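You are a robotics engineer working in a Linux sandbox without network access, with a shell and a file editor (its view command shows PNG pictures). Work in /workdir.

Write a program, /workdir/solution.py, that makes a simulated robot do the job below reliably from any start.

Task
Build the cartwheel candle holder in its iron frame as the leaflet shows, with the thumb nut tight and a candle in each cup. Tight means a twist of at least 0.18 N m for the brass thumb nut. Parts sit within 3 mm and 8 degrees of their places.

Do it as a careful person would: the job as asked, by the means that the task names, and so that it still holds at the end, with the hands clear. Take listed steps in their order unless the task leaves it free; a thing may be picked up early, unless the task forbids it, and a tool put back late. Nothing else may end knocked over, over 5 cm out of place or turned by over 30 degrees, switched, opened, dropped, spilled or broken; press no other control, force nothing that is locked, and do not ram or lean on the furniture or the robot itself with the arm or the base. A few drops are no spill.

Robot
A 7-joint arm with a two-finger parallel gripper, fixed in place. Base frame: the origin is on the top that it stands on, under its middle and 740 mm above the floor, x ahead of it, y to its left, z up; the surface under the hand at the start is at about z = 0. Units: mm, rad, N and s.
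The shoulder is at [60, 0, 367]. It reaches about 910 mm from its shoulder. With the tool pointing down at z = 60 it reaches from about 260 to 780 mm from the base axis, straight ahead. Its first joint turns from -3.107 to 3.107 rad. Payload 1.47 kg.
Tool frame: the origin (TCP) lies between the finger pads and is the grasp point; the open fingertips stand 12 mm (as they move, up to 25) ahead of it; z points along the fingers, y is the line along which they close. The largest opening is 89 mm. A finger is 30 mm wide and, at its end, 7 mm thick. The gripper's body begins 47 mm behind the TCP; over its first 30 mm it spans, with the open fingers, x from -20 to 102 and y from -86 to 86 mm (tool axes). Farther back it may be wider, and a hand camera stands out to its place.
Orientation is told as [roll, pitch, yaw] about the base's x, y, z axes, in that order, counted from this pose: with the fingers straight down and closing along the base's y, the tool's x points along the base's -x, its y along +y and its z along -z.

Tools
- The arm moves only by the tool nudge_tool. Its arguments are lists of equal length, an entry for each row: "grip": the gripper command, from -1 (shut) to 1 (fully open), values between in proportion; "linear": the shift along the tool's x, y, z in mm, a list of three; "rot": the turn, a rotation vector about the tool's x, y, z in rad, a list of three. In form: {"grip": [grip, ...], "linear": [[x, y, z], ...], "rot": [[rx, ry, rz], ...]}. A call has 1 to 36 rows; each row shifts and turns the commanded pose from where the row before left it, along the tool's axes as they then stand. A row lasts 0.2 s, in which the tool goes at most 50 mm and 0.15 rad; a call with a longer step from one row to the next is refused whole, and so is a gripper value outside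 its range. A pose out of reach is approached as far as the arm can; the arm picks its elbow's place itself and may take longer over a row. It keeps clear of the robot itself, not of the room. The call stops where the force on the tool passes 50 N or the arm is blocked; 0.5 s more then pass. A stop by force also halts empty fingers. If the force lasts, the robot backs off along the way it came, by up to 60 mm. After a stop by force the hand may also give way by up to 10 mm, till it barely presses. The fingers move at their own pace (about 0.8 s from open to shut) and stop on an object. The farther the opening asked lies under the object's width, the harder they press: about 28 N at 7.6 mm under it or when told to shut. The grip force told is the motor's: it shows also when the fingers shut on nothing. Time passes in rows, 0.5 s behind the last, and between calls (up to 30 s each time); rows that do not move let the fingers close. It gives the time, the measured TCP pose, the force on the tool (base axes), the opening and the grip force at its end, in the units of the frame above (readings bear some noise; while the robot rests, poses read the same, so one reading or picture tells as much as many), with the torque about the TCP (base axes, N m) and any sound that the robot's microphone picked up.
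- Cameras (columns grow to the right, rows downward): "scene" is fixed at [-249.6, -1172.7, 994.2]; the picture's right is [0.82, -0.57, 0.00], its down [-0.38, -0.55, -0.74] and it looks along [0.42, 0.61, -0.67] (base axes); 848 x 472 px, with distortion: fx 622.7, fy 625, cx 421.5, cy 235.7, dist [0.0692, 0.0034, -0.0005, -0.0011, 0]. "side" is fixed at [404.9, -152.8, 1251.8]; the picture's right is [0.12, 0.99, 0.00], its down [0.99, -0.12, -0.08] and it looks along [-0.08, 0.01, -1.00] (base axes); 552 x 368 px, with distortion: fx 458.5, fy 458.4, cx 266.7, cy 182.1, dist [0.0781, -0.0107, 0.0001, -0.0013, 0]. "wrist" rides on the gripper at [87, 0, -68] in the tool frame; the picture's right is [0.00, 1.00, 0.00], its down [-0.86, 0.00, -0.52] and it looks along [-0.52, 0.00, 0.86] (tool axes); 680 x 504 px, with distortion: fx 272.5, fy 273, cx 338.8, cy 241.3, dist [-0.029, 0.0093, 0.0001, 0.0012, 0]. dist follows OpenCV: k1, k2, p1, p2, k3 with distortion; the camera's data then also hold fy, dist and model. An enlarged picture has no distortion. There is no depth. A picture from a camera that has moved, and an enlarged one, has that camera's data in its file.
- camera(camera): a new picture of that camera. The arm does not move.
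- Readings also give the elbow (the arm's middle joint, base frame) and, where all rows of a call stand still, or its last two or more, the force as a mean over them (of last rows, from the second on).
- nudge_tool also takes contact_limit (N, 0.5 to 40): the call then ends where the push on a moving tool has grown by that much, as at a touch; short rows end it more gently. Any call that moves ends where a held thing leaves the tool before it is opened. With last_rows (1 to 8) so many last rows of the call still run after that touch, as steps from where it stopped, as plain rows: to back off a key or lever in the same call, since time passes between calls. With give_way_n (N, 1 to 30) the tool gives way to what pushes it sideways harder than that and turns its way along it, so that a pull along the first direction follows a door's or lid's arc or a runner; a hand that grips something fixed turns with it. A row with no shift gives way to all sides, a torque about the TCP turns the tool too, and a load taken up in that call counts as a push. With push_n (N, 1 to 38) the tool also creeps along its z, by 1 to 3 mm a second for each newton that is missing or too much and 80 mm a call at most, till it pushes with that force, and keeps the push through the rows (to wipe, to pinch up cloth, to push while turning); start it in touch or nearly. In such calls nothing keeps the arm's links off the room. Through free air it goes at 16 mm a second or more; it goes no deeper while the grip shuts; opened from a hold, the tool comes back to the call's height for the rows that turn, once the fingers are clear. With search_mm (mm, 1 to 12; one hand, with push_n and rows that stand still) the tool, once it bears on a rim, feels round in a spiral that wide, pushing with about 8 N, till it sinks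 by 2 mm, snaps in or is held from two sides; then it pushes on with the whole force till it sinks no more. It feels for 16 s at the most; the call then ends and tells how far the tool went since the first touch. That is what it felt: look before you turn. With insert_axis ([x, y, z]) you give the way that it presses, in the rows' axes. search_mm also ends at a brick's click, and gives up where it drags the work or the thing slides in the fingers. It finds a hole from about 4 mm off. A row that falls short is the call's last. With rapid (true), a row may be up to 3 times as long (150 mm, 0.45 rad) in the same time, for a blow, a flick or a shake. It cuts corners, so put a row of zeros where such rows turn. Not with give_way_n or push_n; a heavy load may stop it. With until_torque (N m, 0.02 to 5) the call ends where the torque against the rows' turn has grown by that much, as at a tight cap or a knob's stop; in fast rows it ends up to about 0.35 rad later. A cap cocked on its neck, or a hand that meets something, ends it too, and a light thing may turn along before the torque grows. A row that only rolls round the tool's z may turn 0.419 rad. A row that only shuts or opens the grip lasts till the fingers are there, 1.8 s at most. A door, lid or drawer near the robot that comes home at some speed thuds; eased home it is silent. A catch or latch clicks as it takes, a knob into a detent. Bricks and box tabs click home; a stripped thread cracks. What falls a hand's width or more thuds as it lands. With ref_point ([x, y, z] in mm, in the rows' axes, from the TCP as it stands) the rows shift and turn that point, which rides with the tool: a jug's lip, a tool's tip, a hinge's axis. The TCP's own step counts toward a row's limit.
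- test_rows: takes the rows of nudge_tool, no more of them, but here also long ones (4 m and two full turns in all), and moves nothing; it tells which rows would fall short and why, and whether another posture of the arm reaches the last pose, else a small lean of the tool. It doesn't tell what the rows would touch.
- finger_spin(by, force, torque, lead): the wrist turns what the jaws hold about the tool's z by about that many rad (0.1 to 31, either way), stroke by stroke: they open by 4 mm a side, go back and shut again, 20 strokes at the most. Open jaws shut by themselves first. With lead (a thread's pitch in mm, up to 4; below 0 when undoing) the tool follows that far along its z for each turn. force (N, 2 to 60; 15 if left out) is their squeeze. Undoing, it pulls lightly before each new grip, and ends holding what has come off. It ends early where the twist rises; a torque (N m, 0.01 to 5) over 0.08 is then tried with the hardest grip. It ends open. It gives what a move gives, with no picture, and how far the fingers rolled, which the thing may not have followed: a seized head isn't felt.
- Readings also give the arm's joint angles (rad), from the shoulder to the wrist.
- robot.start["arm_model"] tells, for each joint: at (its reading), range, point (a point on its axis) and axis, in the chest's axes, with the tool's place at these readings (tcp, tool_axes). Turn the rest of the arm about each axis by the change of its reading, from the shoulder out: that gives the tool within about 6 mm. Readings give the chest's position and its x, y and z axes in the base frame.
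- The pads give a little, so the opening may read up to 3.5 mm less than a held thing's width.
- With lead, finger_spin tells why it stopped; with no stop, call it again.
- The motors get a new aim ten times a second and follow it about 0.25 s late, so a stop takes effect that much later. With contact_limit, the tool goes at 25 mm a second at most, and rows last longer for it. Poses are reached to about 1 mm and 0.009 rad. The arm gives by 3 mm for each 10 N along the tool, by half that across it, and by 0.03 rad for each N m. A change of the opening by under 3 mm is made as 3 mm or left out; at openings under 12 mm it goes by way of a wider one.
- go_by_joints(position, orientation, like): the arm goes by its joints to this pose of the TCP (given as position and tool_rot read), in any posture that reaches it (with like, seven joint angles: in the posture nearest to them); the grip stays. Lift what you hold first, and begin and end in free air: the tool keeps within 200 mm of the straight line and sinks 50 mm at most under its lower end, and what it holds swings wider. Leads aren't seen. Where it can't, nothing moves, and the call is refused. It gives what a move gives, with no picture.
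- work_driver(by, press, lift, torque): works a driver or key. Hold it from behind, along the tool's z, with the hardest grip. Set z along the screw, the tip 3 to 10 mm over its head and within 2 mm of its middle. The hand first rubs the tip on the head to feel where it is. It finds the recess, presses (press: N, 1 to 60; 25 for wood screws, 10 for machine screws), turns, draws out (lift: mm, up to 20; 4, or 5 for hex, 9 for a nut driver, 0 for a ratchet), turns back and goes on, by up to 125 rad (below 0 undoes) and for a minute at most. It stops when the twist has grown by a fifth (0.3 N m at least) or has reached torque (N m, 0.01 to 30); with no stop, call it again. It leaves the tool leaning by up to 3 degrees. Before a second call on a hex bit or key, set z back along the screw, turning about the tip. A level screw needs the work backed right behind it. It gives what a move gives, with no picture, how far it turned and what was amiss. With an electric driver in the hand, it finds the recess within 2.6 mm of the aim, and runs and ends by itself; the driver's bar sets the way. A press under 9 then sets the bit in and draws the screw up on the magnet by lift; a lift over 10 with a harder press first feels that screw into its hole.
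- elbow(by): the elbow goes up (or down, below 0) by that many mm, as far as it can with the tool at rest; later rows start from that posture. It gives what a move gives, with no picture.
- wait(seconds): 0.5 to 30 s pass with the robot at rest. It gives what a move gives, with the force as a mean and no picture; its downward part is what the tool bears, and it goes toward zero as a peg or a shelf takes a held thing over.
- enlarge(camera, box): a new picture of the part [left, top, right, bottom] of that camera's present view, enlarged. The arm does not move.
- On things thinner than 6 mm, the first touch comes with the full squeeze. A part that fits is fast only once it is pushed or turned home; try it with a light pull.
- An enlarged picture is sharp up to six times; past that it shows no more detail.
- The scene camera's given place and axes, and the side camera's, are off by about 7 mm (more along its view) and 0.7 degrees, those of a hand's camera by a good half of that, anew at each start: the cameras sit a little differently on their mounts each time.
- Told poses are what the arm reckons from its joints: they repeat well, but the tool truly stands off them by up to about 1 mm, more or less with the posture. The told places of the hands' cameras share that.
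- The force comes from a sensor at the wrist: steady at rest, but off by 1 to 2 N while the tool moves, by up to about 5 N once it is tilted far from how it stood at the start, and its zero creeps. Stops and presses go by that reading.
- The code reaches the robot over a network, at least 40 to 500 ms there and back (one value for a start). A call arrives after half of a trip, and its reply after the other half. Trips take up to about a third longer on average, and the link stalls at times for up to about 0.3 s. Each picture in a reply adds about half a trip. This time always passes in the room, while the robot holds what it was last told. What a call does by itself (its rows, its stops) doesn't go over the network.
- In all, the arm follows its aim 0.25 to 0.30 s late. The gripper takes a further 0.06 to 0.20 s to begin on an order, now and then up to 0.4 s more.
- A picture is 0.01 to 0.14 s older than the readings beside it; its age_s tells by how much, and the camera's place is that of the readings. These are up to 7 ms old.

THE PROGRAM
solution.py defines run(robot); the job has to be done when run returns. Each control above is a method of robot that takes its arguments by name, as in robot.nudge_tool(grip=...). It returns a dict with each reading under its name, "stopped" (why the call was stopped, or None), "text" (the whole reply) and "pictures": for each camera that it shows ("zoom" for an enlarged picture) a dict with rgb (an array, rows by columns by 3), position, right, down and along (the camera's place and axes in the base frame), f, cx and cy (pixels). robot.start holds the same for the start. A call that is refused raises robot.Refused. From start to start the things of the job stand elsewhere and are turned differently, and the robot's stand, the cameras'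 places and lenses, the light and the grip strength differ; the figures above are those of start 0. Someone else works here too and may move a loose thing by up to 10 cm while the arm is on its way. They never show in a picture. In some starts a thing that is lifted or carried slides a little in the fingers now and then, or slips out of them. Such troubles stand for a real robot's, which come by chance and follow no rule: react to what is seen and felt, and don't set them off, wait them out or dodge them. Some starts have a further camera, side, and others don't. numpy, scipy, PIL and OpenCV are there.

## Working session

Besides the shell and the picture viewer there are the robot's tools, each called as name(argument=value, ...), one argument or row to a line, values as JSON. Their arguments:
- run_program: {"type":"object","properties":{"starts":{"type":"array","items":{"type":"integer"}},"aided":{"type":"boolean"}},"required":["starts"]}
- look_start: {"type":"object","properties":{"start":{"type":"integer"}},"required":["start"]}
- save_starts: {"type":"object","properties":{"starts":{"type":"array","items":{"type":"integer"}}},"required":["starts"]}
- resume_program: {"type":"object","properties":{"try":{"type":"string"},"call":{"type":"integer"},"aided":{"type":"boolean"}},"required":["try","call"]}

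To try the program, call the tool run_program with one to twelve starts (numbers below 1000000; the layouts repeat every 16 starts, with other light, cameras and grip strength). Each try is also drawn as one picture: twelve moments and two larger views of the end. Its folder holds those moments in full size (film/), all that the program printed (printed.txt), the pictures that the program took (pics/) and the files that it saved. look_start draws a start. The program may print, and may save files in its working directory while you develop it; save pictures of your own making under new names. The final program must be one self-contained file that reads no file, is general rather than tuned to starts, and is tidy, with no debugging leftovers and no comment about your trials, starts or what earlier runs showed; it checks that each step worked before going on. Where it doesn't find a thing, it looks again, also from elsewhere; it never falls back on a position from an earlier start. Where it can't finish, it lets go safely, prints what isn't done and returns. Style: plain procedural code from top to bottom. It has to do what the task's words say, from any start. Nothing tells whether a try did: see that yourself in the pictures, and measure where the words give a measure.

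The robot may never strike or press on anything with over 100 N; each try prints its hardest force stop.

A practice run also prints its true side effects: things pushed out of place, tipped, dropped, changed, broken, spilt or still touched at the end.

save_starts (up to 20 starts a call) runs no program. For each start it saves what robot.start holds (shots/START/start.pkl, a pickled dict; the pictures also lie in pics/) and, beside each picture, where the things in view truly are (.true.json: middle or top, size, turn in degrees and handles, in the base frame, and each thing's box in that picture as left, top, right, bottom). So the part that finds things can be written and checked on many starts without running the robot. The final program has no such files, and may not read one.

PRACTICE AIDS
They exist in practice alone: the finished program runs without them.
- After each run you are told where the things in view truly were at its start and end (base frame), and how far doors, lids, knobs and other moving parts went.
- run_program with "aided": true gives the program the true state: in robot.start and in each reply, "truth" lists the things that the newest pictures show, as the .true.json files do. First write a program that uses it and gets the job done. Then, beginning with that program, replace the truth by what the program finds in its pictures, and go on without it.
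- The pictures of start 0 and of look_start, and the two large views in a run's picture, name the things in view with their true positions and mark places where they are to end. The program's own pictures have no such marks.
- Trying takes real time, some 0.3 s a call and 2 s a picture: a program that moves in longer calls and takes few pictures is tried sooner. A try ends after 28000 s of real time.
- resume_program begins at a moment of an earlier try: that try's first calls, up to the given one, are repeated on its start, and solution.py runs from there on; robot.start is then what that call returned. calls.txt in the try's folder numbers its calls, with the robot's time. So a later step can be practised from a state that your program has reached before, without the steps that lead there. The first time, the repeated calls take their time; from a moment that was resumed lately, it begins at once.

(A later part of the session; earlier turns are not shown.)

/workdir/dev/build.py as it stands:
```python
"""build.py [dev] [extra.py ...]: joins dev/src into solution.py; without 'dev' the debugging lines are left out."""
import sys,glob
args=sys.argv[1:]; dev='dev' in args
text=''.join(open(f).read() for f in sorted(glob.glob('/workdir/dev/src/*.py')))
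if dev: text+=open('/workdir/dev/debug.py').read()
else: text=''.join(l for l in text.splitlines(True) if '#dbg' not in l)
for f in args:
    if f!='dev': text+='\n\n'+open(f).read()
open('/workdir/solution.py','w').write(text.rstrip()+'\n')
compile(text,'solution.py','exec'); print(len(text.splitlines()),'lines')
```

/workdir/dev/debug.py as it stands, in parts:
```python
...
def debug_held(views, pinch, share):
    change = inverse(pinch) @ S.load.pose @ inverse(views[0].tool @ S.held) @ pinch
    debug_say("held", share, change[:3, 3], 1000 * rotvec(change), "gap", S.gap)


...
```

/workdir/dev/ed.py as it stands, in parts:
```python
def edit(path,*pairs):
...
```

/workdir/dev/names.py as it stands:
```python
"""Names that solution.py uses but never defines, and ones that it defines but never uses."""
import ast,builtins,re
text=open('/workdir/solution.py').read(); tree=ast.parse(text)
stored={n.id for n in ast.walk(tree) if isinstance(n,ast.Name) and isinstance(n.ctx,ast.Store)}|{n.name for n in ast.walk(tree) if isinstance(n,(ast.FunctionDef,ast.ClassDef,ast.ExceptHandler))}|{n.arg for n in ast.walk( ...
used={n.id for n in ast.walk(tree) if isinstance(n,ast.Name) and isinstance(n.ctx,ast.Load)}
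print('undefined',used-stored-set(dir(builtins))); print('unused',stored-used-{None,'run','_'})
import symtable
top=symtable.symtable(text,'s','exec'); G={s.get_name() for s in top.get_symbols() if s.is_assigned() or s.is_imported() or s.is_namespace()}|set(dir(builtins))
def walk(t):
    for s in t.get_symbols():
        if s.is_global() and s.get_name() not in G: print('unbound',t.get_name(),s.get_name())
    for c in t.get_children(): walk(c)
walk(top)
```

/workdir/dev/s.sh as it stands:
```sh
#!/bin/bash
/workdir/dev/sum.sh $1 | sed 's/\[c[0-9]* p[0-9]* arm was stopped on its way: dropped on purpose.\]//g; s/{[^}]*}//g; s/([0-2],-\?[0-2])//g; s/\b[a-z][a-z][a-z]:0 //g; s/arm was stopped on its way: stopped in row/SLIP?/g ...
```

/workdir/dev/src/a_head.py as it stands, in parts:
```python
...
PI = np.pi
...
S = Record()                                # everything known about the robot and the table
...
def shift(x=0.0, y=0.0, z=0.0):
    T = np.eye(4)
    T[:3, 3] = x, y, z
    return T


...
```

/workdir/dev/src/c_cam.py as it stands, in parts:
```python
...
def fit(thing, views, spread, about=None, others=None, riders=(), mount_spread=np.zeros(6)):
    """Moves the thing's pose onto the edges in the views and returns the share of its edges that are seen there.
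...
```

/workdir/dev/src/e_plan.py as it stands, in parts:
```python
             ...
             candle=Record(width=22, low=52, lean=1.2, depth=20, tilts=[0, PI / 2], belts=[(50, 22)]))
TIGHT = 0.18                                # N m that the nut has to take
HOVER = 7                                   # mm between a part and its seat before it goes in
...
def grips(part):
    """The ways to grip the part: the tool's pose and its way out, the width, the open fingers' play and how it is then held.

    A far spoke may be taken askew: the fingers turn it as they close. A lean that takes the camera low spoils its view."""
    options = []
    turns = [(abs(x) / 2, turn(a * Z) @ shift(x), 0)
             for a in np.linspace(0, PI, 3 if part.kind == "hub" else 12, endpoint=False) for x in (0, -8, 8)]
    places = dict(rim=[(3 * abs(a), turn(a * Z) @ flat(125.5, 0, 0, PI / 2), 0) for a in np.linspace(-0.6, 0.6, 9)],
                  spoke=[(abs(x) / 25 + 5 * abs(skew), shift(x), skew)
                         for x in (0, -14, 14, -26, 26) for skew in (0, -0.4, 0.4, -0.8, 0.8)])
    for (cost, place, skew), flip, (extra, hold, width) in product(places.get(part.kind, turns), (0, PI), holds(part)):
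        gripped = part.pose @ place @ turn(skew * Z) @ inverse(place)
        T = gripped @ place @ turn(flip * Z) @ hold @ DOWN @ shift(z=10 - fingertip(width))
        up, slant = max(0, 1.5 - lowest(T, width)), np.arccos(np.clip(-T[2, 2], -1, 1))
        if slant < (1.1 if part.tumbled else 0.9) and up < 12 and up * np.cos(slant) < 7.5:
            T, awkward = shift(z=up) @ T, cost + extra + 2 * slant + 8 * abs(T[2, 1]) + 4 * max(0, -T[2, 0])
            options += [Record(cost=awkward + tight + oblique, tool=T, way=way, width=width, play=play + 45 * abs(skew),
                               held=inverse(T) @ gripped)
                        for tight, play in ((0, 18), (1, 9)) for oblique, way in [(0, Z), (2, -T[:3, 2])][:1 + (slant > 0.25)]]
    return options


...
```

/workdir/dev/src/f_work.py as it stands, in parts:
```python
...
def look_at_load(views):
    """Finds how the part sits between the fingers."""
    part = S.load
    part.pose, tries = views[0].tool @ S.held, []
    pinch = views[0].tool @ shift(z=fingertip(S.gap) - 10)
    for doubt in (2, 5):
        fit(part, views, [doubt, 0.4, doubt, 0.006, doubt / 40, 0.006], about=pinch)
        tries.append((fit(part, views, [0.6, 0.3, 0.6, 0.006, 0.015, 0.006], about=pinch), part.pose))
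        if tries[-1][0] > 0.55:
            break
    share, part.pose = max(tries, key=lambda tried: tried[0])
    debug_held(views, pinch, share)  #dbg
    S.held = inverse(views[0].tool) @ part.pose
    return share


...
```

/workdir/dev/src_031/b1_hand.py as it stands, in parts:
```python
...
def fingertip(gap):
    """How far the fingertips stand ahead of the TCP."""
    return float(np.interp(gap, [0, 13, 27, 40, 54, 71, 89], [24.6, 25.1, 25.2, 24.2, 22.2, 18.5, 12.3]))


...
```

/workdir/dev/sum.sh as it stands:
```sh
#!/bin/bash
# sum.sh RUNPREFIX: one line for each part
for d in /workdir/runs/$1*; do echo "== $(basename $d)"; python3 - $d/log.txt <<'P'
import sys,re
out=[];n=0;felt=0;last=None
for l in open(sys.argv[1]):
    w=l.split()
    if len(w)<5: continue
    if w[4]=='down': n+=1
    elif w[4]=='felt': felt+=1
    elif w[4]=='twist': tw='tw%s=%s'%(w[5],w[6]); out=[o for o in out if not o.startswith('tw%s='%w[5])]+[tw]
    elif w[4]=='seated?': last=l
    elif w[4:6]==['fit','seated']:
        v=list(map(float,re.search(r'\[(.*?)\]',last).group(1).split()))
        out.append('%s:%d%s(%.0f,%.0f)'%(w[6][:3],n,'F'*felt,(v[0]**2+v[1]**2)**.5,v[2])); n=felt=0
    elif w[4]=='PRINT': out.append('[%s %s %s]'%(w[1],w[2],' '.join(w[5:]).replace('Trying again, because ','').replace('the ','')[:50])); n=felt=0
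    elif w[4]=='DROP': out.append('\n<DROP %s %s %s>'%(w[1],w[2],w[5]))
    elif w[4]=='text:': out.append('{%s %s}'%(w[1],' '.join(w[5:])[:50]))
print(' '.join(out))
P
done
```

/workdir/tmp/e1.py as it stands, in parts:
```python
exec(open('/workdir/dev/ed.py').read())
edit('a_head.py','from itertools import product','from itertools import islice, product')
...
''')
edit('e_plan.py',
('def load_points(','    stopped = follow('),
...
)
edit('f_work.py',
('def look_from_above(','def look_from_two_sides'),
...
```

View /workdir/tmp/m.png

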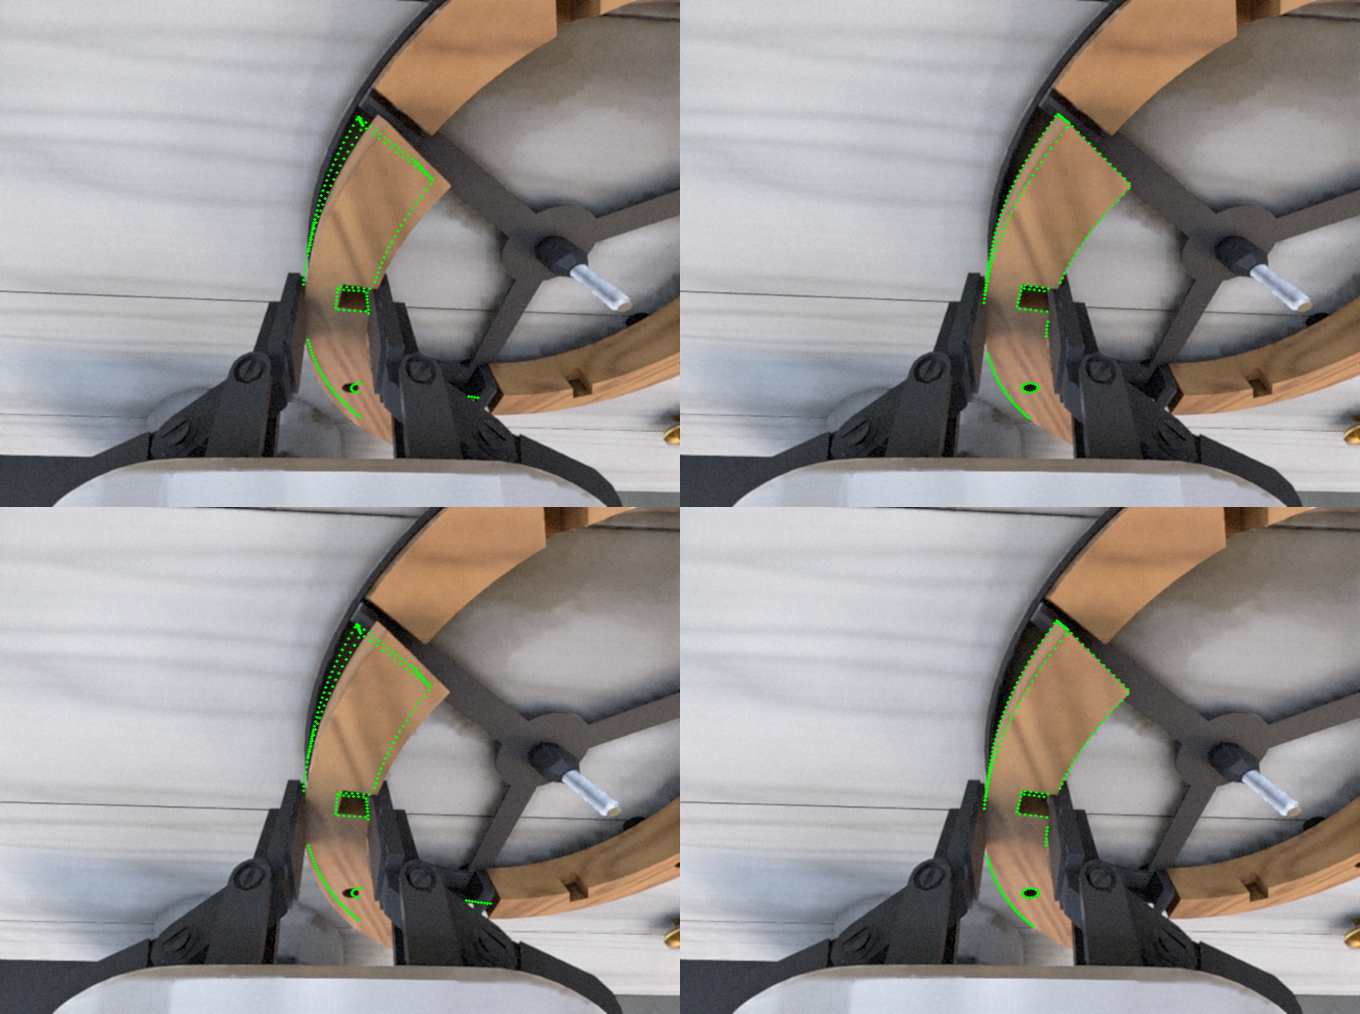

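```bash
cd /workdir && python3 - <<'EOF'
exec(open('/workdir/dev/ed.py').read())
edit('e_plan.py',
'''for a in np.linspace(-0.6, 0.6, 9)],''','''for a in RIM_HOLDS],''',
'''TIGHT = 0.18 ''','''RIM_HOLDS = 0, -0.14, 0.14, -0.28, 0.28, -PI / 6, PI / 6       # angles at which no finger's edge falls into a notch
TIGHT = 0.18 ''')
edit('f_work.py',
('''    part = S.load
    part.pose, tries = views[0].tool @ S.held, []''','''    debug_held(views'''),
'''    part, tries = S.load, []
    pinch = views[0].tool @ shift(z=fingertip(S.gap) - 10)
    spin = 0.04 if S.kinds[part.kind].period else 0.006
    for spread in ([2, 0.4, 2, 0.006, 0.05, 0.006], [3, 1, 3, 0.015, 0.05, spin], [5, 0.4, 5, 0.006, 0.13, 0.006]):
        part.pose = views[0].tool @ S.held
        fit(part, views, spread, about=pinch)
        share = fit(part, views, [0.6, 0.3, 0.6, 0.006, 0.015, 0.006], about=pinch)
        tries.append((share - 0.05 * bool(tries), part.pose))
        if share > 0.8:
            break
    share, part.pose = max(tries, key=lambda tried: tried[0])
''')
EOF
grep -n -A16 "^def look_at_load" dev/src/f_work.py; sed -n 392,407p runs/041_start43/log.txt | cut -c1-170; for s in 41 43 44 46; do dev/s.sh 041_start$s; done
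```

```text
228:def look_at_load(views):
229-    """Finds how the part sits between the fingers."""
230-    part, tries = S.load, []
231-    pinch = views[0].tool @ shift(z=fingertip(S.gap) - 10)
232-    spin = 0.04 if S.kinds[part.kind].period else 0.006
233-    for spread in ([2, 0.4, 2, 0.006, 0.05, 0.006], [3, 1, 3, 0.015, 0.05, spin], [5, 0.4, 5, 0.006, 0.13, 0.006]):
234-        part.pose = views[0].tool @ S.held
235-        fit(part, views, spread, about=pinch)
236-        share = fit(part, views, [0.6, 0.3, 0.6, 0.006, 0.015, 0.006], about=pinch)
237-        tries.append((share - 0.05 * bool(tries), part.pose))
238-        if share > 0.8:
239-            break
240-    share, part.pose = max(tries, key=lambda tried: tried[0])
241-    debug_held(views, pinch, share)  #dbg
242-    S.held = inverse(views[0].tool) @ part.pose
243-    return share
244-
 898.1 c412 p92 cpu135 PRINT The nut took a twist of 0.27 N m.
 898.1 c412 p92 cpu145 grip cup [ 599.78 -610.79   17.53] cost 3.16 play 18 [ 0.04 -0.6   0.06]
 915.6 c414 p93 cpu145    fit far0 cup [ 599.78 -610.79   17.53] yaw 0.0 score 0.65 p 93
 915.6 c414 p93 cpu146    fit far cup [ 596.62 -609.92   16.24] yaw 0.0 score 0.87 p 93
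 915.6 c414 p93 cpu150 grip cup [ 596.62 -609.92   16.24] cost 3.04 play 18 [ 0.04 -0.6   0.06]
 921.8 c416 p94 cpu153 rival 0.88 0.84 [0. 0. 1.] is 0.88 0.85 [0. 0. 1.]
 921.8 c416 p94 cpu153    fit near cup [ 596.65 -610.     16.85] yaw 0.0 score 0.89 p 94
 930.4 c419 p94 cpu153 gap 28.8 off [ 0.19  0.16 -0.13] share 0.87
 944.0 c424 p96 cpu157 held 0.88 [-0.42  0.43  0.31] [-5.38  0.43 -2.15] gap 28.8
 944.0 c424 p96 cpu157 frame 0.71 [1.91 1.61 1.4 ] [  0.53   6.51 -15.36]
 944.0 c424 p96 cpu157 support [-0.19 -0.57  0.23] [1.61 1.15 4.11]
 944.0 c424 p96 cpu157    fit hover cup [ 461.28 -199.26   65.74] yaw 0.26 score 0.89 p 96
 946.6 c425 p96 cpu157 astray 4.04 left [-0.31 -0.41  0.25] [-0.19 -3.86 -0.77]
 948.6 c426 p96 cpu157    stopped: stopped in row 7: the force on the tool changed by as much as was asked; the commanded pos
 948.6 c426 p96 cpu157 down (0, 0) [-0.91 -0.01  8.95] [-1.  -0.3  0.1]
 951.1 c428 p96 cpu157    stopped: stopped in row 4: the force on the tool changed by as much as was asked; the commanded pos
== 041_start41
rim:1 rim:1 rim:1 hub:1 spo:2 spo:5F spo:5F spo:5F spo:4 spo:4 was:1 tw10=0.28 nut:1  cup:1 cup:1 cup:1 can:1 can:1 can:1 
== 041_start43
rim:1 rim:1 rim:1 hub:1 spo:5F spo:1 [c170 p47 SLIP? 8: held] spo:1 spo:4 spo:10FF spo:5F was:1 tw10=0.27 nut:1  cup:5F(3,-2) [c442 p98 cup does not sit right.] cup:4 cup:1 cup:2 can:1 can:1 can:1 
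== 041_start44
rim:5F rim:1 [c84 p24 rim is no longer where it was.] rim:1 [c122 p36 SLIP? 6: held] hub:3 spo:4 spo:3 spo:5F spo:4 spo:1 spo:1 was:4 tw10=0.27 nut:2  cup:1 cup:1 [c458 p110 cup is no longer where it was.] cup:1 can:1 can:1 can:1 can:0(2,3) can:0(1,3) 
== 041_start46
rim:1 rim:2 [c111 p28 rim does not go into its seat.] rim:5F hub:1 [c195 p49 spoke is not between fingers as it was.] spo:3 spo:5F spo:1 spo:1 spo:3 spo:1 was:1 tw10=0.27 nut:1  cup:1 cup:1 cup:1 can:1 can:1 can:1 
```

```bash
cd /workdir && for s in 037_start29 038_start38 038_start39 039_start56 039_start58; do dev/s.sh $s; done; grep -h "mount\|calibrated" runs/0{37,38,39,41}*/log.txt | cut -c1-150; sed -n 95,200p runs/041_start41/log.txt | grep "down\|held\|frame\|support\|pressed\|felt\|astray" | cut -c1-150
```

```text
== 037_start29
rim:1 rim:1 rim:1 hub:1 spo:2 spo:1 spo:1 spo:5F spo:5F spo:4 was:1 tw10=0.26 nut:1  cup:1 cup:3 cup:2 can:1 can:1 can:1 
== 038_start38
rim:1 [c68 p21 SLIP? 5: held] rim:1 rim:1 hub:5F spo:1 spo:1 spo:5 spo:4 spo:3 spo:1 was:1 tw10=0.25 nut:3  cup:2 cup:1 cup:1 can:1 can:1 can:1 
== 038_start39
rim:1 rim:2 [c77 p24 rim is no longer where it was.] rim:1 hub:1 spo:2 spo:5F spo:1 spo:1 spo:1 spo:5 was:1 tw10=0.27 nut:1  cup:1 cup:3 cup:2 can:1 [c515 p124 candle does not go into its seat.] can:1 can:1 can:1 
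== 039_start56
rim:1 rim:1 rim:1 [c128 p35 SLIP? 5: held] hub:1 spo:5 spo:2 spo:1 spo:3 spo:4 spo:4 was:1 tw11=0.33 nut:1  cup:3 cup:4 cup:1 can:1 can:1 can:1 
== 039_start58
[c43 p16 rim is no longer where it was.] rim:1 rim:2 rim:1 hub:2 spo:2 spo:5F spo:5F spo:2 spo:3 spo:2 was:1 tw10=0.26 nut:6  cup:1 cup:1 cup:1 can:1 can:1 can:1 
  63.3 c28 p12 cpu36 mount [ 1.4   3.29 -4.21] [-3.65 -0.5  12.18] white [0.65 0.66 0.69]
 732.4 c355 p81 cpu107    stopped: stopped in row 9: the torque grew by the amount asked; the commanded pose is now the measu
  60.4 c28 p12 cpu38 mount [0.51 1.67 4.4 ] [ 2.13 -7.37 -3.4 ] white [0.69 0.71 0.73]
 819.8 c392 p91 cpu140    stopped: stopped in row 9: the torque grew by the amount asked; the commanded pose is now the measu
  63.4 c29 p12 cpu39 mount [-0.67  2.69  1.38] [-3.78  3.86 -4.62] white [0.62 0.63 0.64]
 757.9 c366 p89 cpu132    stopped: stopped in row 9: the torque grew by the amount asked; the commanded pose is now the measu
  68.8 c28 p12 cpu35 mount [  1.77   0.3  -10.33] [-8.11 -5.56 -2.51] white [0.59 0.59 0.6 ]
  65.4 c28 p12 cpu32 mount [-7.88 -3.44 -7.66] [-7.46 -0.97  9.91] white [0.6  0.6  0.64]
  69.9 c28 p12 cpu14 calibrated 0.71
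  69.9 c28 p12 cpu41 mount [-1.07  4.61  2.62] [ 0.03 -2.23  0.91] white [0.59 0.61 0.63]
 889.2 c408 p95 cpu135    stopped: stopped in row 3: the torque grew by the amount asked; the commanded pose is now the measu
  67.5 c28 p12 cpu15 calibrated 0.64
  67.5 c28 p12 cpu39 mount [3.48 4.99 2.77] [-2.78 -6.22  3.52] white [0.71 0.7  0.71]
 923.9 c424 p95 cpu179    stopped: stopped in row 9: the torque grew by the amount asked; the commanded pose is now the measu
  73.8 c29 p12 cpu11 calibrated 0.7
  73.8 c29 p12 cpu35 mount [-0.99  3.01 -1.83] [ 0.97 -1.75 -2.8 ] white [0.65 0.64 0.66]
 807.1 c361 p79 cpu118    stopped: stopped in row 9: the torque grew by the amount asked; the commanded pose is now the measu
  71.9 c29 p12 cpu12 calibrated 0.67
  71.9 c29 p12 cpu35 mount [ 1.44  0.7  -2.87] [0.31 1.84 5.43] white [0.63 0.62 0.63]
 887.9 c401 p91 cpu134    stopped: stopped in row 9: the torque grew by the amount asked; the commanded pose is now the measu
  69.0 c29 p12 cpu12 calibrated 0.61
  69.0 c29 p12 cpu34 mount [ 4.1   0.65 -6.64] [1.67 1.18 0.87] white [0.7  0.79 0.84]
 878.6 c409 p96 cpu155    stopped: stopped in row 9: the torque grew by the amount asked; the commanded pose is now the measu
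  69.4 c30 p12 cpu12 calibrated 0.65
  69.4 c30 p12 cpu36 mount [ 0.64  2.45 -2.2 ] [ 0.81 -0.27 -6.79] white [0.65 0.64 0.65]
 975.3 c451 p103 cpu172    stopped: stopped in row 9: the torque grew by the amount asked; the commanded pose is now the measu
 226.0 c86 p27 cpu52 frame 0.82 [-0.28  0.1  -0.21] [ 1.38 -0.34  0.54]
 266.3 c100 p31 cpu61 held 0.63 [ 0.68  0.03 -0.3 ] [-0.99 -2.51 -4.42] gap 55.1
 266.3 c100 p31 cpu61 frame 0.74 [ 0.75 -0.4  -0.12] [-0.84 -2.35 -1.45]
 268.8 c101 p31 cpu61 astray 1.63 left [ 0.48 -0.38  0.51] [-4.82 -2.46  4.37]
 276.1 c102 p31 cpu61 down (0, 0) [ 0.68 -0.08  0.71] [ 0.3 -0.2 -0.2]
 277.6 c103 p31 cpu61 pressed hub seat [-0.66 -0.16  0.61] tool [0.63 0.27] facing -0.99 f 0.3
 277.6 c104 p32 cpu62 held 0.75 [-0.04  0.05 -0.04] [-1.16 -5.4  -1.45] gap 55.1
 282.0 c108 p33 cpu62 frame 0.8 [-0.59 -0.02 -0.35] [-0.63  3.13 -0.12]
 317.2 c120 p37 cpu70 held 0.77 [0.17 0.04 0.23] [-1.18 10.62  0.92] gap 14.9
 317.2 c120 p37 cpu71 frame 0.8 [ 0.74 -0.19  0.15] [-1.71 -5.62  1.22]
 317.2 c120 p37 cpu71 support [-0.09  0.17  0.1 ] [ 1.19  1.23 -0.79]
 319.8 c121 p37 cpu71 astray 3.27 left [-0.62  1.12 -0.53] [ 2.63 -3.33  1.01]
 322.0 c122 p37 cpu71 down (0, 0) [ 0.18  0.42 11.57] [-0.3 -0.2 -0.6]
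 325.8 c124 p37 cpu71 down [1. 0.] [-1.02  0.02  0.07] [-0.2 -0.3 -0.1]
 327.4 c125 p37 cpu71 pressed spoke seat [-0.65 -0.56 -0.42] tool [-0.65 -0.56] facing 1.0 f 0.0
 327.4 c126 p38 cpu71 held 0.84 [-0.13  0.01 -0.3 ] [-0.73 11.88 -0.46] gap 14.9
 331.7 c130 p39 cpu72 frame 0.66 [-0.13  0.39 -0.28] [ 2.25 -0.05  0.49]
 363.7 c142 p43 cpu79 held 0.79 [0.19 0.01 0.32] [-2.38 12.84  1.66] gap 14.9
 363.7 c142 p43 cpu79 frame 0.76 [-0.12 -0.25 -0.38] [ 1.61 -2.9  -5.84]
 363.7 c142 p43 cpu79 support [ 0.5  -0.34  0.3 ] [-0.08  4.16  1.28]
 366.2 c143 p43 cpu79 astray 2.32 left [ 0.09 -0.42 -0.22] [-2.23 -3.15  1.38]
 368.4 c144 p43 cpu79 down (0, 0) [-0.31 -0.52 11.58] [-0.6 -0.1 -0.5]
 371.0 c146 p43 cpu79 down [1. 0.] [-1.01  0.58 11.48] [-0.3  0.  -0.7]
 373.6 c148 p43 cpu79 down [0. 1.] [-0.11 -0.62 11.18] [-0.2 -0.3 -0.7]
 376.1 c150 p43 cpu80 down [-1.  0.] [ 1.59 -0.72 12.48] [ 0.1  0.  -0.7]
 378.7 c152 p43 cpu80 down [-0. -1.] [ 0.29  0.78 11.88] [ 0.2  0.  -0.9]
 398.1 c154 p43 cpu80 felt [-2.21  0.78 -2.52] [ 4.6 -3.9  3.5]
 399.5 c155 p43 cpu80 pressed spoke seat [ 1.96  0.85 -2.26] tool [-1.94 -0.88] facing -1.0 f -0.7
 399.5 c156 p44 cpu80 held 0.89 [-0.29  0.04 -2.53] [  4.59 -10.55  -2.79] gap 14.9
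 404.1 c160 p45 cpu80 frame 0.53 [-0.49  0.93 -0.66] [8.15 5.12 8.39]
 435.0 c172 p49 cpu86 held 0.77 [-0.34 -0.   -0.52] [ 0.3  14.24  2.69] gap 14.9
 435.0 c172 p49 cpu87 frame 0.7 [-0.1  -1.29  0.7 ] [-0.22  5.38 -9.8 ]
 435.0 c172 p49 cpu87 support [-0.62  0.86 -0.63] [ 2.51 -2.95  6.25]
 438.1 c173 p49 cpu87 astray 2.08 left [0.95 0.52 0.43] [ 0.74  1.72 -0.9 ]
 440.3 c174 p49 cpu87 down (0, 0) [-0.15  0.32 12.43] [-0.2  0.1 -0.5]
 442.8 c176 p49 cpu87 down [1. 0.] [ 0.25 -0.78 12.33] [ 0.1 -0.1 -0.4]
 445.6 c178 p49 cpu87 down [0. 1.] [ 0.95 -0.38 12.63] [0.1 0.2 0.5]
 448.1 c180 p49 cpu87 down [-1.  0.] [ 0.25  1.62 12.63] [-0.2  0.2  0.6]
 450.8 c182 p49 cpu87 down [-0. -1.] [-0.55 -0.88 11.63] [-0.2  0.3 -0.3]
 469.9 c184 p49 cpu87 felt [-0.25 -0.48 -2.37] [4.7 4.4 5. ]
```

```bash
cd /workdir && python3 dev/build.py dev; python3 dev/names.py
```

```text
2018 lines
undefined set()
unused {'debug_load', 'debug_overlay'}
```

run_program(
  starts=[47,36,37,32],
)

```text
start 47: the program ran to its end; ended at 1702 s after 632 calls; force stops 0; side effects: none; picture: runs/042_start47/film.png
truly, at the start (base frame, mm): iron wheel frame middle [260.0, -200.0, 32.0], turned 0.0 degrees; curved rim piece middle [287.0, 3.0, 13.0], turned 89.0 degrees; brass candle cup middle [221.0, -599.0, 18.0], turned 132.0 degrees; beeswax candle middle [380.0, -435.0, 56.0], turned -90.0 degrees; curved rim piece middle [250.0, 81.0, 13.0], turned 90.0 degrees; brass candle cup middle [276.0, -781.0, 18.0], turned -121.0 degrees; beeswax candle middle [380.0, -515.0, 56.0], turned -90.0 degrees; curved rim piece middle [250.0, 149.0, 13.0], turned 90.0 degrees; brass candle cup middle [516.0, -494.0, 18.0], turned 112.0 degrees; beeswax candle middle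 [380.0, -595.0, 56.0], turned -90.0 degrees; slotted wheel hub middle [448.0, 213.0, 13.0], turned 98.0 degrees; wheel spoke middle [192.0, -414.0, 8.0], turned 178.0 degrees; wheel spoke middle [56.0, -301.0, 8.0], turned 90.0 degrees; wheel spoke middle [207.0, -511.0, 8.0], turned 7.0 degrees; wheel spoke middle [-32.0, -419.0, 8.0], turned -119.0 degrees; wheel spoke middle [42.0, -586.0, 8.0], turned -175.0 degrees
truly, at the end (base frame, mm): iron wheel frame middle [259.0, -197.0, 32.0], turned 2.0 degrees; curved rim piece middle [212.0, -286.0, 26.0], turned -118.0 degrees; brass candle cup middle [192.0, -92.0, 45.0], turned 45.0 degrees; beeswax candle middle [192.0, -92.0, 94.0], turned 91.0 degrees; curved rim piece middle [206.0, -114.0, 26.0], turned 122.0 degrees; brass candle cup middle [386.0, -192.0, 45.0], turned -73.0 degrees; beeswax candle middle [386.0, -192.0, 94.0], turned -58.0 degrees; curved rim piece middle [359.0, -193.0, 26.0], turned 2.0 degrees; brass candle cup middle [200.0, -310.0, 45.0], turned 115.0 degrees; beeswax candle middle [200.0, -310.0, 94.0], turned -101.0 degrees; slotted wheel hub middle [259.0, -198.0, 26.0], turned 2.0 degrees; wheel spoke middle [199.0, -235.0, 32.0], turned 32.0 degrees; wheel spoke middle [197.0, -165.0, 32.0], turned 152.0 degrees; wheel spoke middle [319.0, -160.0, 32.0], turned 32.0 degrees; wheel spoke middle [256.0, -128.0, 32.0], turned -88.0 degrees; wheel spoke middle [261.0, -268.0, 32.0], turned -88.0 degrees
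The nut took a twist of 0.27 N m.
Trying again, because the arm did not get where it should.
Trying again, because the arm did not get where it should.
Trying again, because the arm did not get where it should.
The candle holder is built, with the nut tight and a candle in each cup.

start 36: the program ran to its end; ended at 1154 s after 486 calls; force stops 0; side effects: none; picture: runs/042_start36/film.png
truly, at the start (base frame, mm): iron wheel frame middle [344.0, -193.0, 32.0], turned 2.0 degrees; curved rim piece middle [300.0, 14.0, 13.0], turned 90.0 degrees; brass candle cup middle [46.0, -282.0, 18.0], turned -81.0 degrees; beeswax candle middle [425.0, -411.0, 56.0], turned -86.0 degrees; curved rim piece middle [300.0, 82.0, 13.0], turned 90.0 degrees; brass candle cup middle [168.0, -708.0, 18.0], turned 164.0 degrees; beeswax candle middle [431.0, -491.0, 56.0], turned -86.0 degrees; curved rim piece middle [296.0, 186.0, 13.0], turned 96.0 degrees; brass candle cup middle [536.0, -578.0, 18.0], turned 115.0 degrees; beeswax candle middle [436.0, -571.0, 56.0], turned -86.0 degrees; slotted wheel hub middle [283.0, 365.0, 13.0], turned -169.0 degrees; wheel spoke middle [81.0, -414.0, 8.0], turned -120.0 degrees; wheel spoke middle [468.0, -711.0, 8.0], turned 143.0 degrees; wheel spoke middle [218.0, -433.0, 8.0], turned 27.0 degrees; wheel spoke middle [230.0, -538.0, 8.0], turned 0.0 degrees; wheel spoke middle [164.0, -502.0, 8.0], turned -175.0 degrees
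truly, at the end (base frame, mm): iron wheel frame middle [344.0, -193.0, 32.0], turned 2.0 degrees; curved rim piece middle [297.0, -281.0, 26.0], turned -118.0 degrees; brass candle cup middle [276.0, -86.0, 45.0], turned -18.0 degrees; beeswax candle middle [276.0, -86.0, 94.0], turned -43.0 degrees; curved rim piece middle [290.0, -109.0, 26.0], turned 123.0 degrees; brass candle cup middle [470.0, -188.0, 45.0], turned -149.0 degrees; beeswax candle middle [470.0, -188.0, 94.0], turned -55.0 degrees; curved rim piece middle [443.0, -189.0, 26.0], turned 2.0 degrees; brass candle cup middle [284.0, -305.0, 45.0], turned 103.0 degrees; beeswax candle middle [284.0, -305.0, 94.0], turned -88.0 degrees; slotted wheel hub middle [344.0, -193.0, 26.0], turned 62.0 degrees; wheel spoke middle [403.0, -155.0, 32.0], turned 32.0 degrees; wheel spoke middle [406.0, -226.0, 32.0], turned 152.0 degrees; wheel spoke middle [346.0, -263.0, 32.0], turned 92.0 degrees; wheel spoke middle [340.0, -123.0, 32.0], turned -87.0 degrees; wheel spoke middle [284.0, -230.0, 32.0], turned -148.0 degrees
The nut took a twist of 0.29 N m.
The candle holder is built, with the nut tight and a candle in each cup.

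start 37: the program ran to its end; ended at 1216 s after 512 calls; force stops 0; side effects: none; picture: runs/042_start37/film.png
truly, at the start (base frame, mm): iron wheel frame middle [287.0, -193.0, 32.0], turned 3.0 degrees; curved rim piece middle [300.0, 14.0, 13.0], turned 90.0 degrees; brass candle cup middle [362.0, -385.0, 17.0], turned -22.0 degrees; beeswax candle middle [453.0, -424.0, 56.0], turned -85.0 degrees; curved rim piece middle [300.0, 82.0, 13.0], turned 90.0 degrees; brass candle cup middle [404.0, -667.0, 18.0], turned -1.0 degrees; beeswax candle middle [460.0, -503.0, 56.0], turned -85.0 degrees; curved rim piece middle [267.0, 167.0, 13.0], turned 87.0 degrees; brass candle cup middle [221.0, -754.0, 18.0], turned -45.0 degrees; beeswax candle middle [467.0, -583.0, 56.0], turned -85.0 degrees; slotted wheel hub middle [204.0, 274.0, 13.0], turned -104.0 degrees; wheel spoke middle [90.0, -396.0, 8.0], turned 110.0 degrees; wheel spoke middle [199.0, -435.0, 8.0], turned -9.0 degrees; wheel spoke middle [175.0, -483.0, 8.0], turned 8.0 degrees; wheel spoke middle [266.0, -544.0, 8.0], turned 5.0 degrees; wheel spoke middle [112.0, -691.0, 8.0], turned 122.0 degrees
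truly, at the end (base frame, mm): iron wheel frame middle [285.0, -192.0, 32.0], turned 3.0 degrees; curved rim piece middle [231.0, -109.0, 26.0], turned 123.0 degrees; brass candle cup middle [217.0, -87.0, 45.0], turned 29.0 degrees; beeswax candle middle [217.0, -87.0, 94.0], turned 79.0 degrees; curved rim piece middle [240.0, -281.0, 26.0], turned -117.0 degrees; brass candle cup middle [227.0, -305.0, 45.0], turned -14.0 degrees; beeswax candle middle [412.0, -186.0, 94.0], turned -57.0 degrees; curved rim piece middle [385.0, -187.0, 26.0], turned 3.0 degrees; brass candle cup middle [412.0, -186.0, 45.0], turned 4.0 degrees; beeswax candle middle [227.0, -306.0, 94.0], turned -88.0 degrees; slotted wheel hub middle [285.0, -192.0, 26.0], turned 123.0 degrees; wheel spoke middle [223.0, -160.0, 32.0], turned 153.0 degrees; wheel spoke middle [281.0, -122.0, 32.0], turned -87.0 degrees; wheel spoke middle [226.0, -231.0, 32.0], turned 34.0 degrees; wheel spoke middle [344.0, -154.0, 32.0], turned 33.0 degrees; wheel spoke middle [348.0, -224.0, 32.0], turned 153.0 degrees
Trying again, because the fingers did not close well on the washer.
The nut took a twist of 0.31 N m.
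Trying again, because there is no free way.
Trying again, because there is no free way.
The candle holder is built, with the nut tight and a candle in each cup.

start 32: the program ran to its end; ended at 1247 s after 534 calls; force stops 0; side effects: none; picture: runs/042_start32/film.png
truly, at the start (base frame, mm): iron wheel frame middle [327.0, -168.0, 32.0], turned -5.0 degrees; curved rim piece middle [345.0, 56.0, 13.0], turned 91.0 degrees; brass candle cup middle [560.0, -526.0, 18.0], turned 137.0 degrees; beeswax candle middle [430.0, -385.0, 56.0], turned -90.0 degrees; curved rim piece middle [300.0, 132.0, 13.0], turned 90.0 degrees; brass candle cup middle [287.0, -672.0, 18.0], turned -83.0 degrees; beeswax candle middle [430.0, -465.0, 56.0], turned -90.0 degrees; curved rim piece middle [301.0, 239.0, 13.0], turned 98.0 degrees; brass candle cup middle [507.0, -435.0, 18.0], turned -172.0 degrees; beeswax candle middle [430.0, -545.0, 56.0], turned -90.0 degrees; slotted wheel hub middle [316.0, 417.0, 13.0], turned -12.0 degrees; wheel spoke middle [230.0, -355.0, 8.0], turned 0.0 degrees; wheel spoke middle [216.0, -412.0, 8.0], turned 163.0 degrees; wheel spoke middle [456.0, -648.0, 8.0], turned 76.0 degrees; wheel spoke middle [263.0, -497.0, 8.0], turned -26.0 degrees; wheel spoke middle [76.0, -484.0, 8.0], turned -142.0 degrees
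truly, at the end (base frame, mm): iron wheel frame middle [326.0, -168.0, 32.0], turned -5.0 degrees; curved rim piece middle [269.0, -250.0, 26.0], turned -125.0 degrees; brass candle cup middle [253.0, -272.0, 45.0], turned 140.0 degrees; beeswax candle middle [273.0, -55.0, 94.0], turned -20.0 degrees; curved rim piece middle [284.0, -78.0, 26.0], turned 115.0 degrees; brass candle cup middle [453.0, -177.0, 45.0], turned -29.0 degrees; beeswax candle middle [453.0, -177.0, 94.0], turned -65.0 degrees; curved rim piece middle [426.0, -175.0, 26.0], turned -4.0 degrees; brass candle cup middle [273.0, -54.0, 45.0], turned 165.0 degrees; beeswax candle middle [253.0, -272.0, 94.0], turned -79.0 degrees; slotted wheel hub middle [326.0, -167.0, 26.0], turned -65.0 degrees; wheel spoke middle [320.0, -237.0, 32.0], turned -95.0 degrees; wheel spoke middle [389.0, -137.0, 32.0], turned -154.0 degrees; wheel spoke middle [384.0, -207.0, 32.0], turned 146.0 degrees; wheel spoke middle [332.0, -98.0, 32.0], turned -95.0 degrees; wheel spoke middle [268.0, -127.0, 32.0], turned -35.0 degrees
Trying again, because the washer is no longer where it was.
The nut took a twist of 0.24 N m.
Trying again, because the cup is no longer where it was.
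Trying again, because the cup is no longer where it was.
The candle holder is built, with the nut tight and a candle in each cup.
```

```bash
cd /workdir; for s in 47 36 37 32; do dev/s.sh 042_start$s 600; done; grep -B9 -A4 "PRINT Trying" runs/042_start47/log.txt | grep -v " try " | cut -c1-250
```

```text
== 042_start47
rim:1 rim:1 rim:1 hub:1 spo:4 spo:3 spo:1 spo:4 spo:5F spo:5F was:1 tw10=0.27 nut:3  cup:3 cup:3 [c450 p96 arm did not get where it should.] [c481 p103 arm did not get where it should.] [c521 p113 arm did not get where it should.] cup:4 can:1 can:1 can:1 
== 042_start36
rim:1 rim:1 rim:5F hub:1 spo:1 spo:5F spo:5F spo:3 spo:1 spo:1 was:1 tw10=0.29 nut:1  cup:1 cup:1 cup:1 can:1 can:1 can:1 
== 042_start37
rim:1 rim:1 rim:1 hub:1 spo:2 spo:5 spo:5F spo:1 spo:5F spo:1 [c266 p71 fingers did not close well on washer.] was:1 tw10=0.31 nut:1  cup:1 [c403 p93 there is no free way.] [c404 p93 there is no free way.] cup:1 cup:1 can:1 can:1 can:1 
== 042_start32
rim:1 rim:5F rim:2 hub:1 spo:2 spo:1 spo:1 spo:1 spo:2 spo:4 [c254 p71 washer is no longer where it was.] was:5F tw10=0.24 nut:1  cup:5 cup:2 [c425 p100 cup is no longer where it was.] [c430 p102 cup is no longer where it was.] cup:1 can:2 can:1 can:1 
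1013.6 c437 p94 cpu243    travel 16 to [ 303.24 -378.66  500.  ] off [-0.74 -0.24  1.  ] 0.01 q [-1.   -0.07 -0.    1.62  0.    1.59 -0.  ] is [ 0.15 -0.15 -1.04  1.62 -0.13  1.59  0.11]
1016.7 c439 p94 cpu272 grip cup [ 221.21 -598.3    16.53] cost 2.44 play 18 [ 0.   0.1 -0. ]
1050.8 c441 p95 cpu272    fit far0 cup [ 221.21 -598.3    16.53] yaw 0.0 score 0.78 p 95
1050.8 c441 p95 cpu273    fit far cup [ 221.15 -597.56   15.84] yaw 0.0 score 0.81 p 95
1050.8 c441 p95 cpu283 grip cup [ 221.15 -597.56   15.84] cost 2.44 play 18 [ 0.   0.1 -0. ]
1063.2 c443 p96 cpu285 rival 0.78 0.82 [0. 0. 1.] is 0.79 0.84 [0. 0. 1.]
1063.2 c443 p96 cpu286    fit near cup [ 221.35 -597.94   16.76] yaw 0.0 score 0.8 p 96
1070.3 c446 p96 cpu286 gap 28.8 off [-0.34 -0.4   0.1 ] share 0.91
1093.2 c449 p96 cpu292    travel 29 to [191.8  -90.59  91.54] off [ 2.4  -0.31 90.06] 0.01 q [-2.11  0.56  1.72  3.06  1.8  -0.48  0.36] is [ 0.08 -2.02 -1.28  3.16 -1.21  1.93  2.71]
1094.1 c450 p96 cpu292 PRINT Trying again, because the arm did not get where it should.
1095.0 c451 p96 cpu293 aside cup [ 190.1 -430.     0. ] axis [0. 0. 1.] slant 0.1
1103.3 c452 p96 cpu293    travel 29 to [ 190.75 -431.     69.34] off [ 0.75 -0.6   1.26] 0.01 q [-1.27  0.49 -0.    2.22 -0.04  0.53 -0.17] is [ 0.63 -1.54 -1.7   2.1  -1.56  1.53  0.65]
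1107.1 c453 p96 cpu293    stopped: stopped in row 15: the force on the tool changed by as much as was asked; the commanded po
1114.7 c457 p96 cpu293    travel 16 to [ 303.24 -378.66  500.  ] off [-0.34 -0.84  0.  ] 0.0 q [-1.   -0.07 -0.    1.62  0.    1.59 -0.  ] is [ 1.   -0.98 -1.04  1.53 -0.92  2.03  0.7 ]
--
1146.9 c470 p101 cpu308    fit examined cup [ 191.1  -428.87   17.5 ] yaw -1.66 score 0.8 p 101
1146.9 c470 p101 cpu341 grip cup [ 191.1  -428.87   17.5 ] cost 2.5 play 18 [ 0.01  0.1  -0.13]
1182.9 c472 p102 cpu342    fit far0 cup [ 191.1  -428.87   17.5 ] yaw -1.66 score 0.8 p 102
1182.9 c472 p102 cpu342    fit far cup [ 191.48 -428.57   16.18] yaw -1.66 score 0.8 p 102
1182.9 c472 p102 cpu355 grip cup [ 191.48 -428.57   16.18] cost 2.86 play 18 [ 0.01  0.1  -0.13]
1197.8 c474 p103 cpu357 rival 0.79 0.84 [0. 0. 1.] is 0.79 0.85 [0. 0. 1.]
1197.8 c474 p103 cpu357    fit near cup [ 191.55 -428.76   16.73] yaw -1.66 score 0.8 p 103
1205.2 c477 p103 cpu357 gap 28.1 off [ 0.19 -0.75 -0.67] share 0.9
1221.7 c480 p103 cpu362    travel 25 to [190.96 -91.1   91.17] off [ 0.14 -0.5  97.13] 0.0 q [-2.09  0.28  1.65  2.95  2.29 -0.25 -0.17] is [ 0.06 -2.01 -1.22  3.16 -1.16  1.92  2.69]
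1222.6 c481 p103 cpu362 PRINT Trying again, because the arm did not get where it should.
1231.1 c483 p103 cpu363    travel 27 to [ 428.73 -258.1   500.  ] off [-0.53 -0.9  -0.8 ] 0.01 q [-0.61 -0.07 -0.    1.62  0.    1.59 -0.  ] is [ 1.52 -1.14 -0.92  1.51 -1.08  2.19  0.81]
1235.3 c485 p103 cpu363 aside cup [ 190.1 -420.     0. ] axis [0. 0. 1.] slant 0.1
1248.2 c488 p103 cpu363    stopped: stopped in row 15: the force on the tool changed by as much as was asked; the commanded po
1260.8 c494 p104 cpu363    travel 20 to [345.67 -49.98 309.39] off [ 0.03 -1.12  0.01] 0.0 q [ 0.19 -0.3  -0.    2.44 -0.45  1.44  2.44] is [-0.58 -0.41  0.7   2.45 -0.26  1.35  2.22]
--
1296.4 c510 p111 cpu382    fit examined cup [ 191.24 -420.     17.84] yaw 1.18 score 0.78 p 111
1296.4 c510 p111 cpu397 grip cup [ 191.24 -420.     17.84] cost 1.47 play 18 [ 0.   -0.    0.35]
1327.5 c512 p112 cpu397    fit far0 cup [ 191.24 -420.     17.84] yaw 1.18 score 0.78 p 112
1327.5 c512 p112 cpu397    fit far cup [ 191.5  -419.48   16.6 ] yaw 1.18 score 0.84 p 112
1327.5 c512 p112 cpu408 grip cup [ 191.5  -419.48   16.6 ] cost 2.86 play 18 [ 0.   -0.    0.09]
1340.0 c514 p113 cpu411 rival 0.78 0.83 [0. 0. 1.] is 0.78 0.82 [0. 0. 1.]
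1340.0 c514 p113 cpu411    fit near cup [ 191.6  -419.78   16.85] yaw 1.18 score 0.8 p 113
1348.7 c517 p113 cpu411 gap 28.8 off [ 0.7  -0.02  0.32] share 0.93
1366.8 c520 p113 cpu418    travel 17 to [192.19 -89.52  89.71] off [ 0.91 -0.28 80.39] 0.0 q [-1.86  0.58  1.6   3.04  1.76 -0.59 -1.82] is [ 0.23 -2.02 -1.32  3.16 -1.31  2.01  0.48]
1367.8 c521 p113 cpu418 PRINT Trying again, because the arm did not get where it should.
1368.9 c522 p113 cpu418 aside cup [ 190.1 -430.     0. ] axis [0. 0. 1.] slant 0.0
1378.1 c524 p113 cpu418    travel 20 to [ 190.03 -430.24   68.35] off [-0.13 -0.26  0.55] 0.01 q [-1.28  0.46  0.    2.32  0.    0.36  0.23] is [ 0.53 -1.68 -1.66  2.2  -1.72  1.56  1.1 ]
1381.7 c525 p113 cpu418    stopped: stopped in row 15: the force on the tool changed by as much as was asked; the commanded po
1389.2 c529 p113 cpu418    travel 16 to [ 303.24 -378.66  500.  ] off [-0.34 -1.04 -0.4 ] 0.0 q [-1.   -0.07 -0.    1.62  0.    1.59 -0.  ] is [ 1.06 -1.07 -0.97  1.52 -1.01  2.11  0.76]
```

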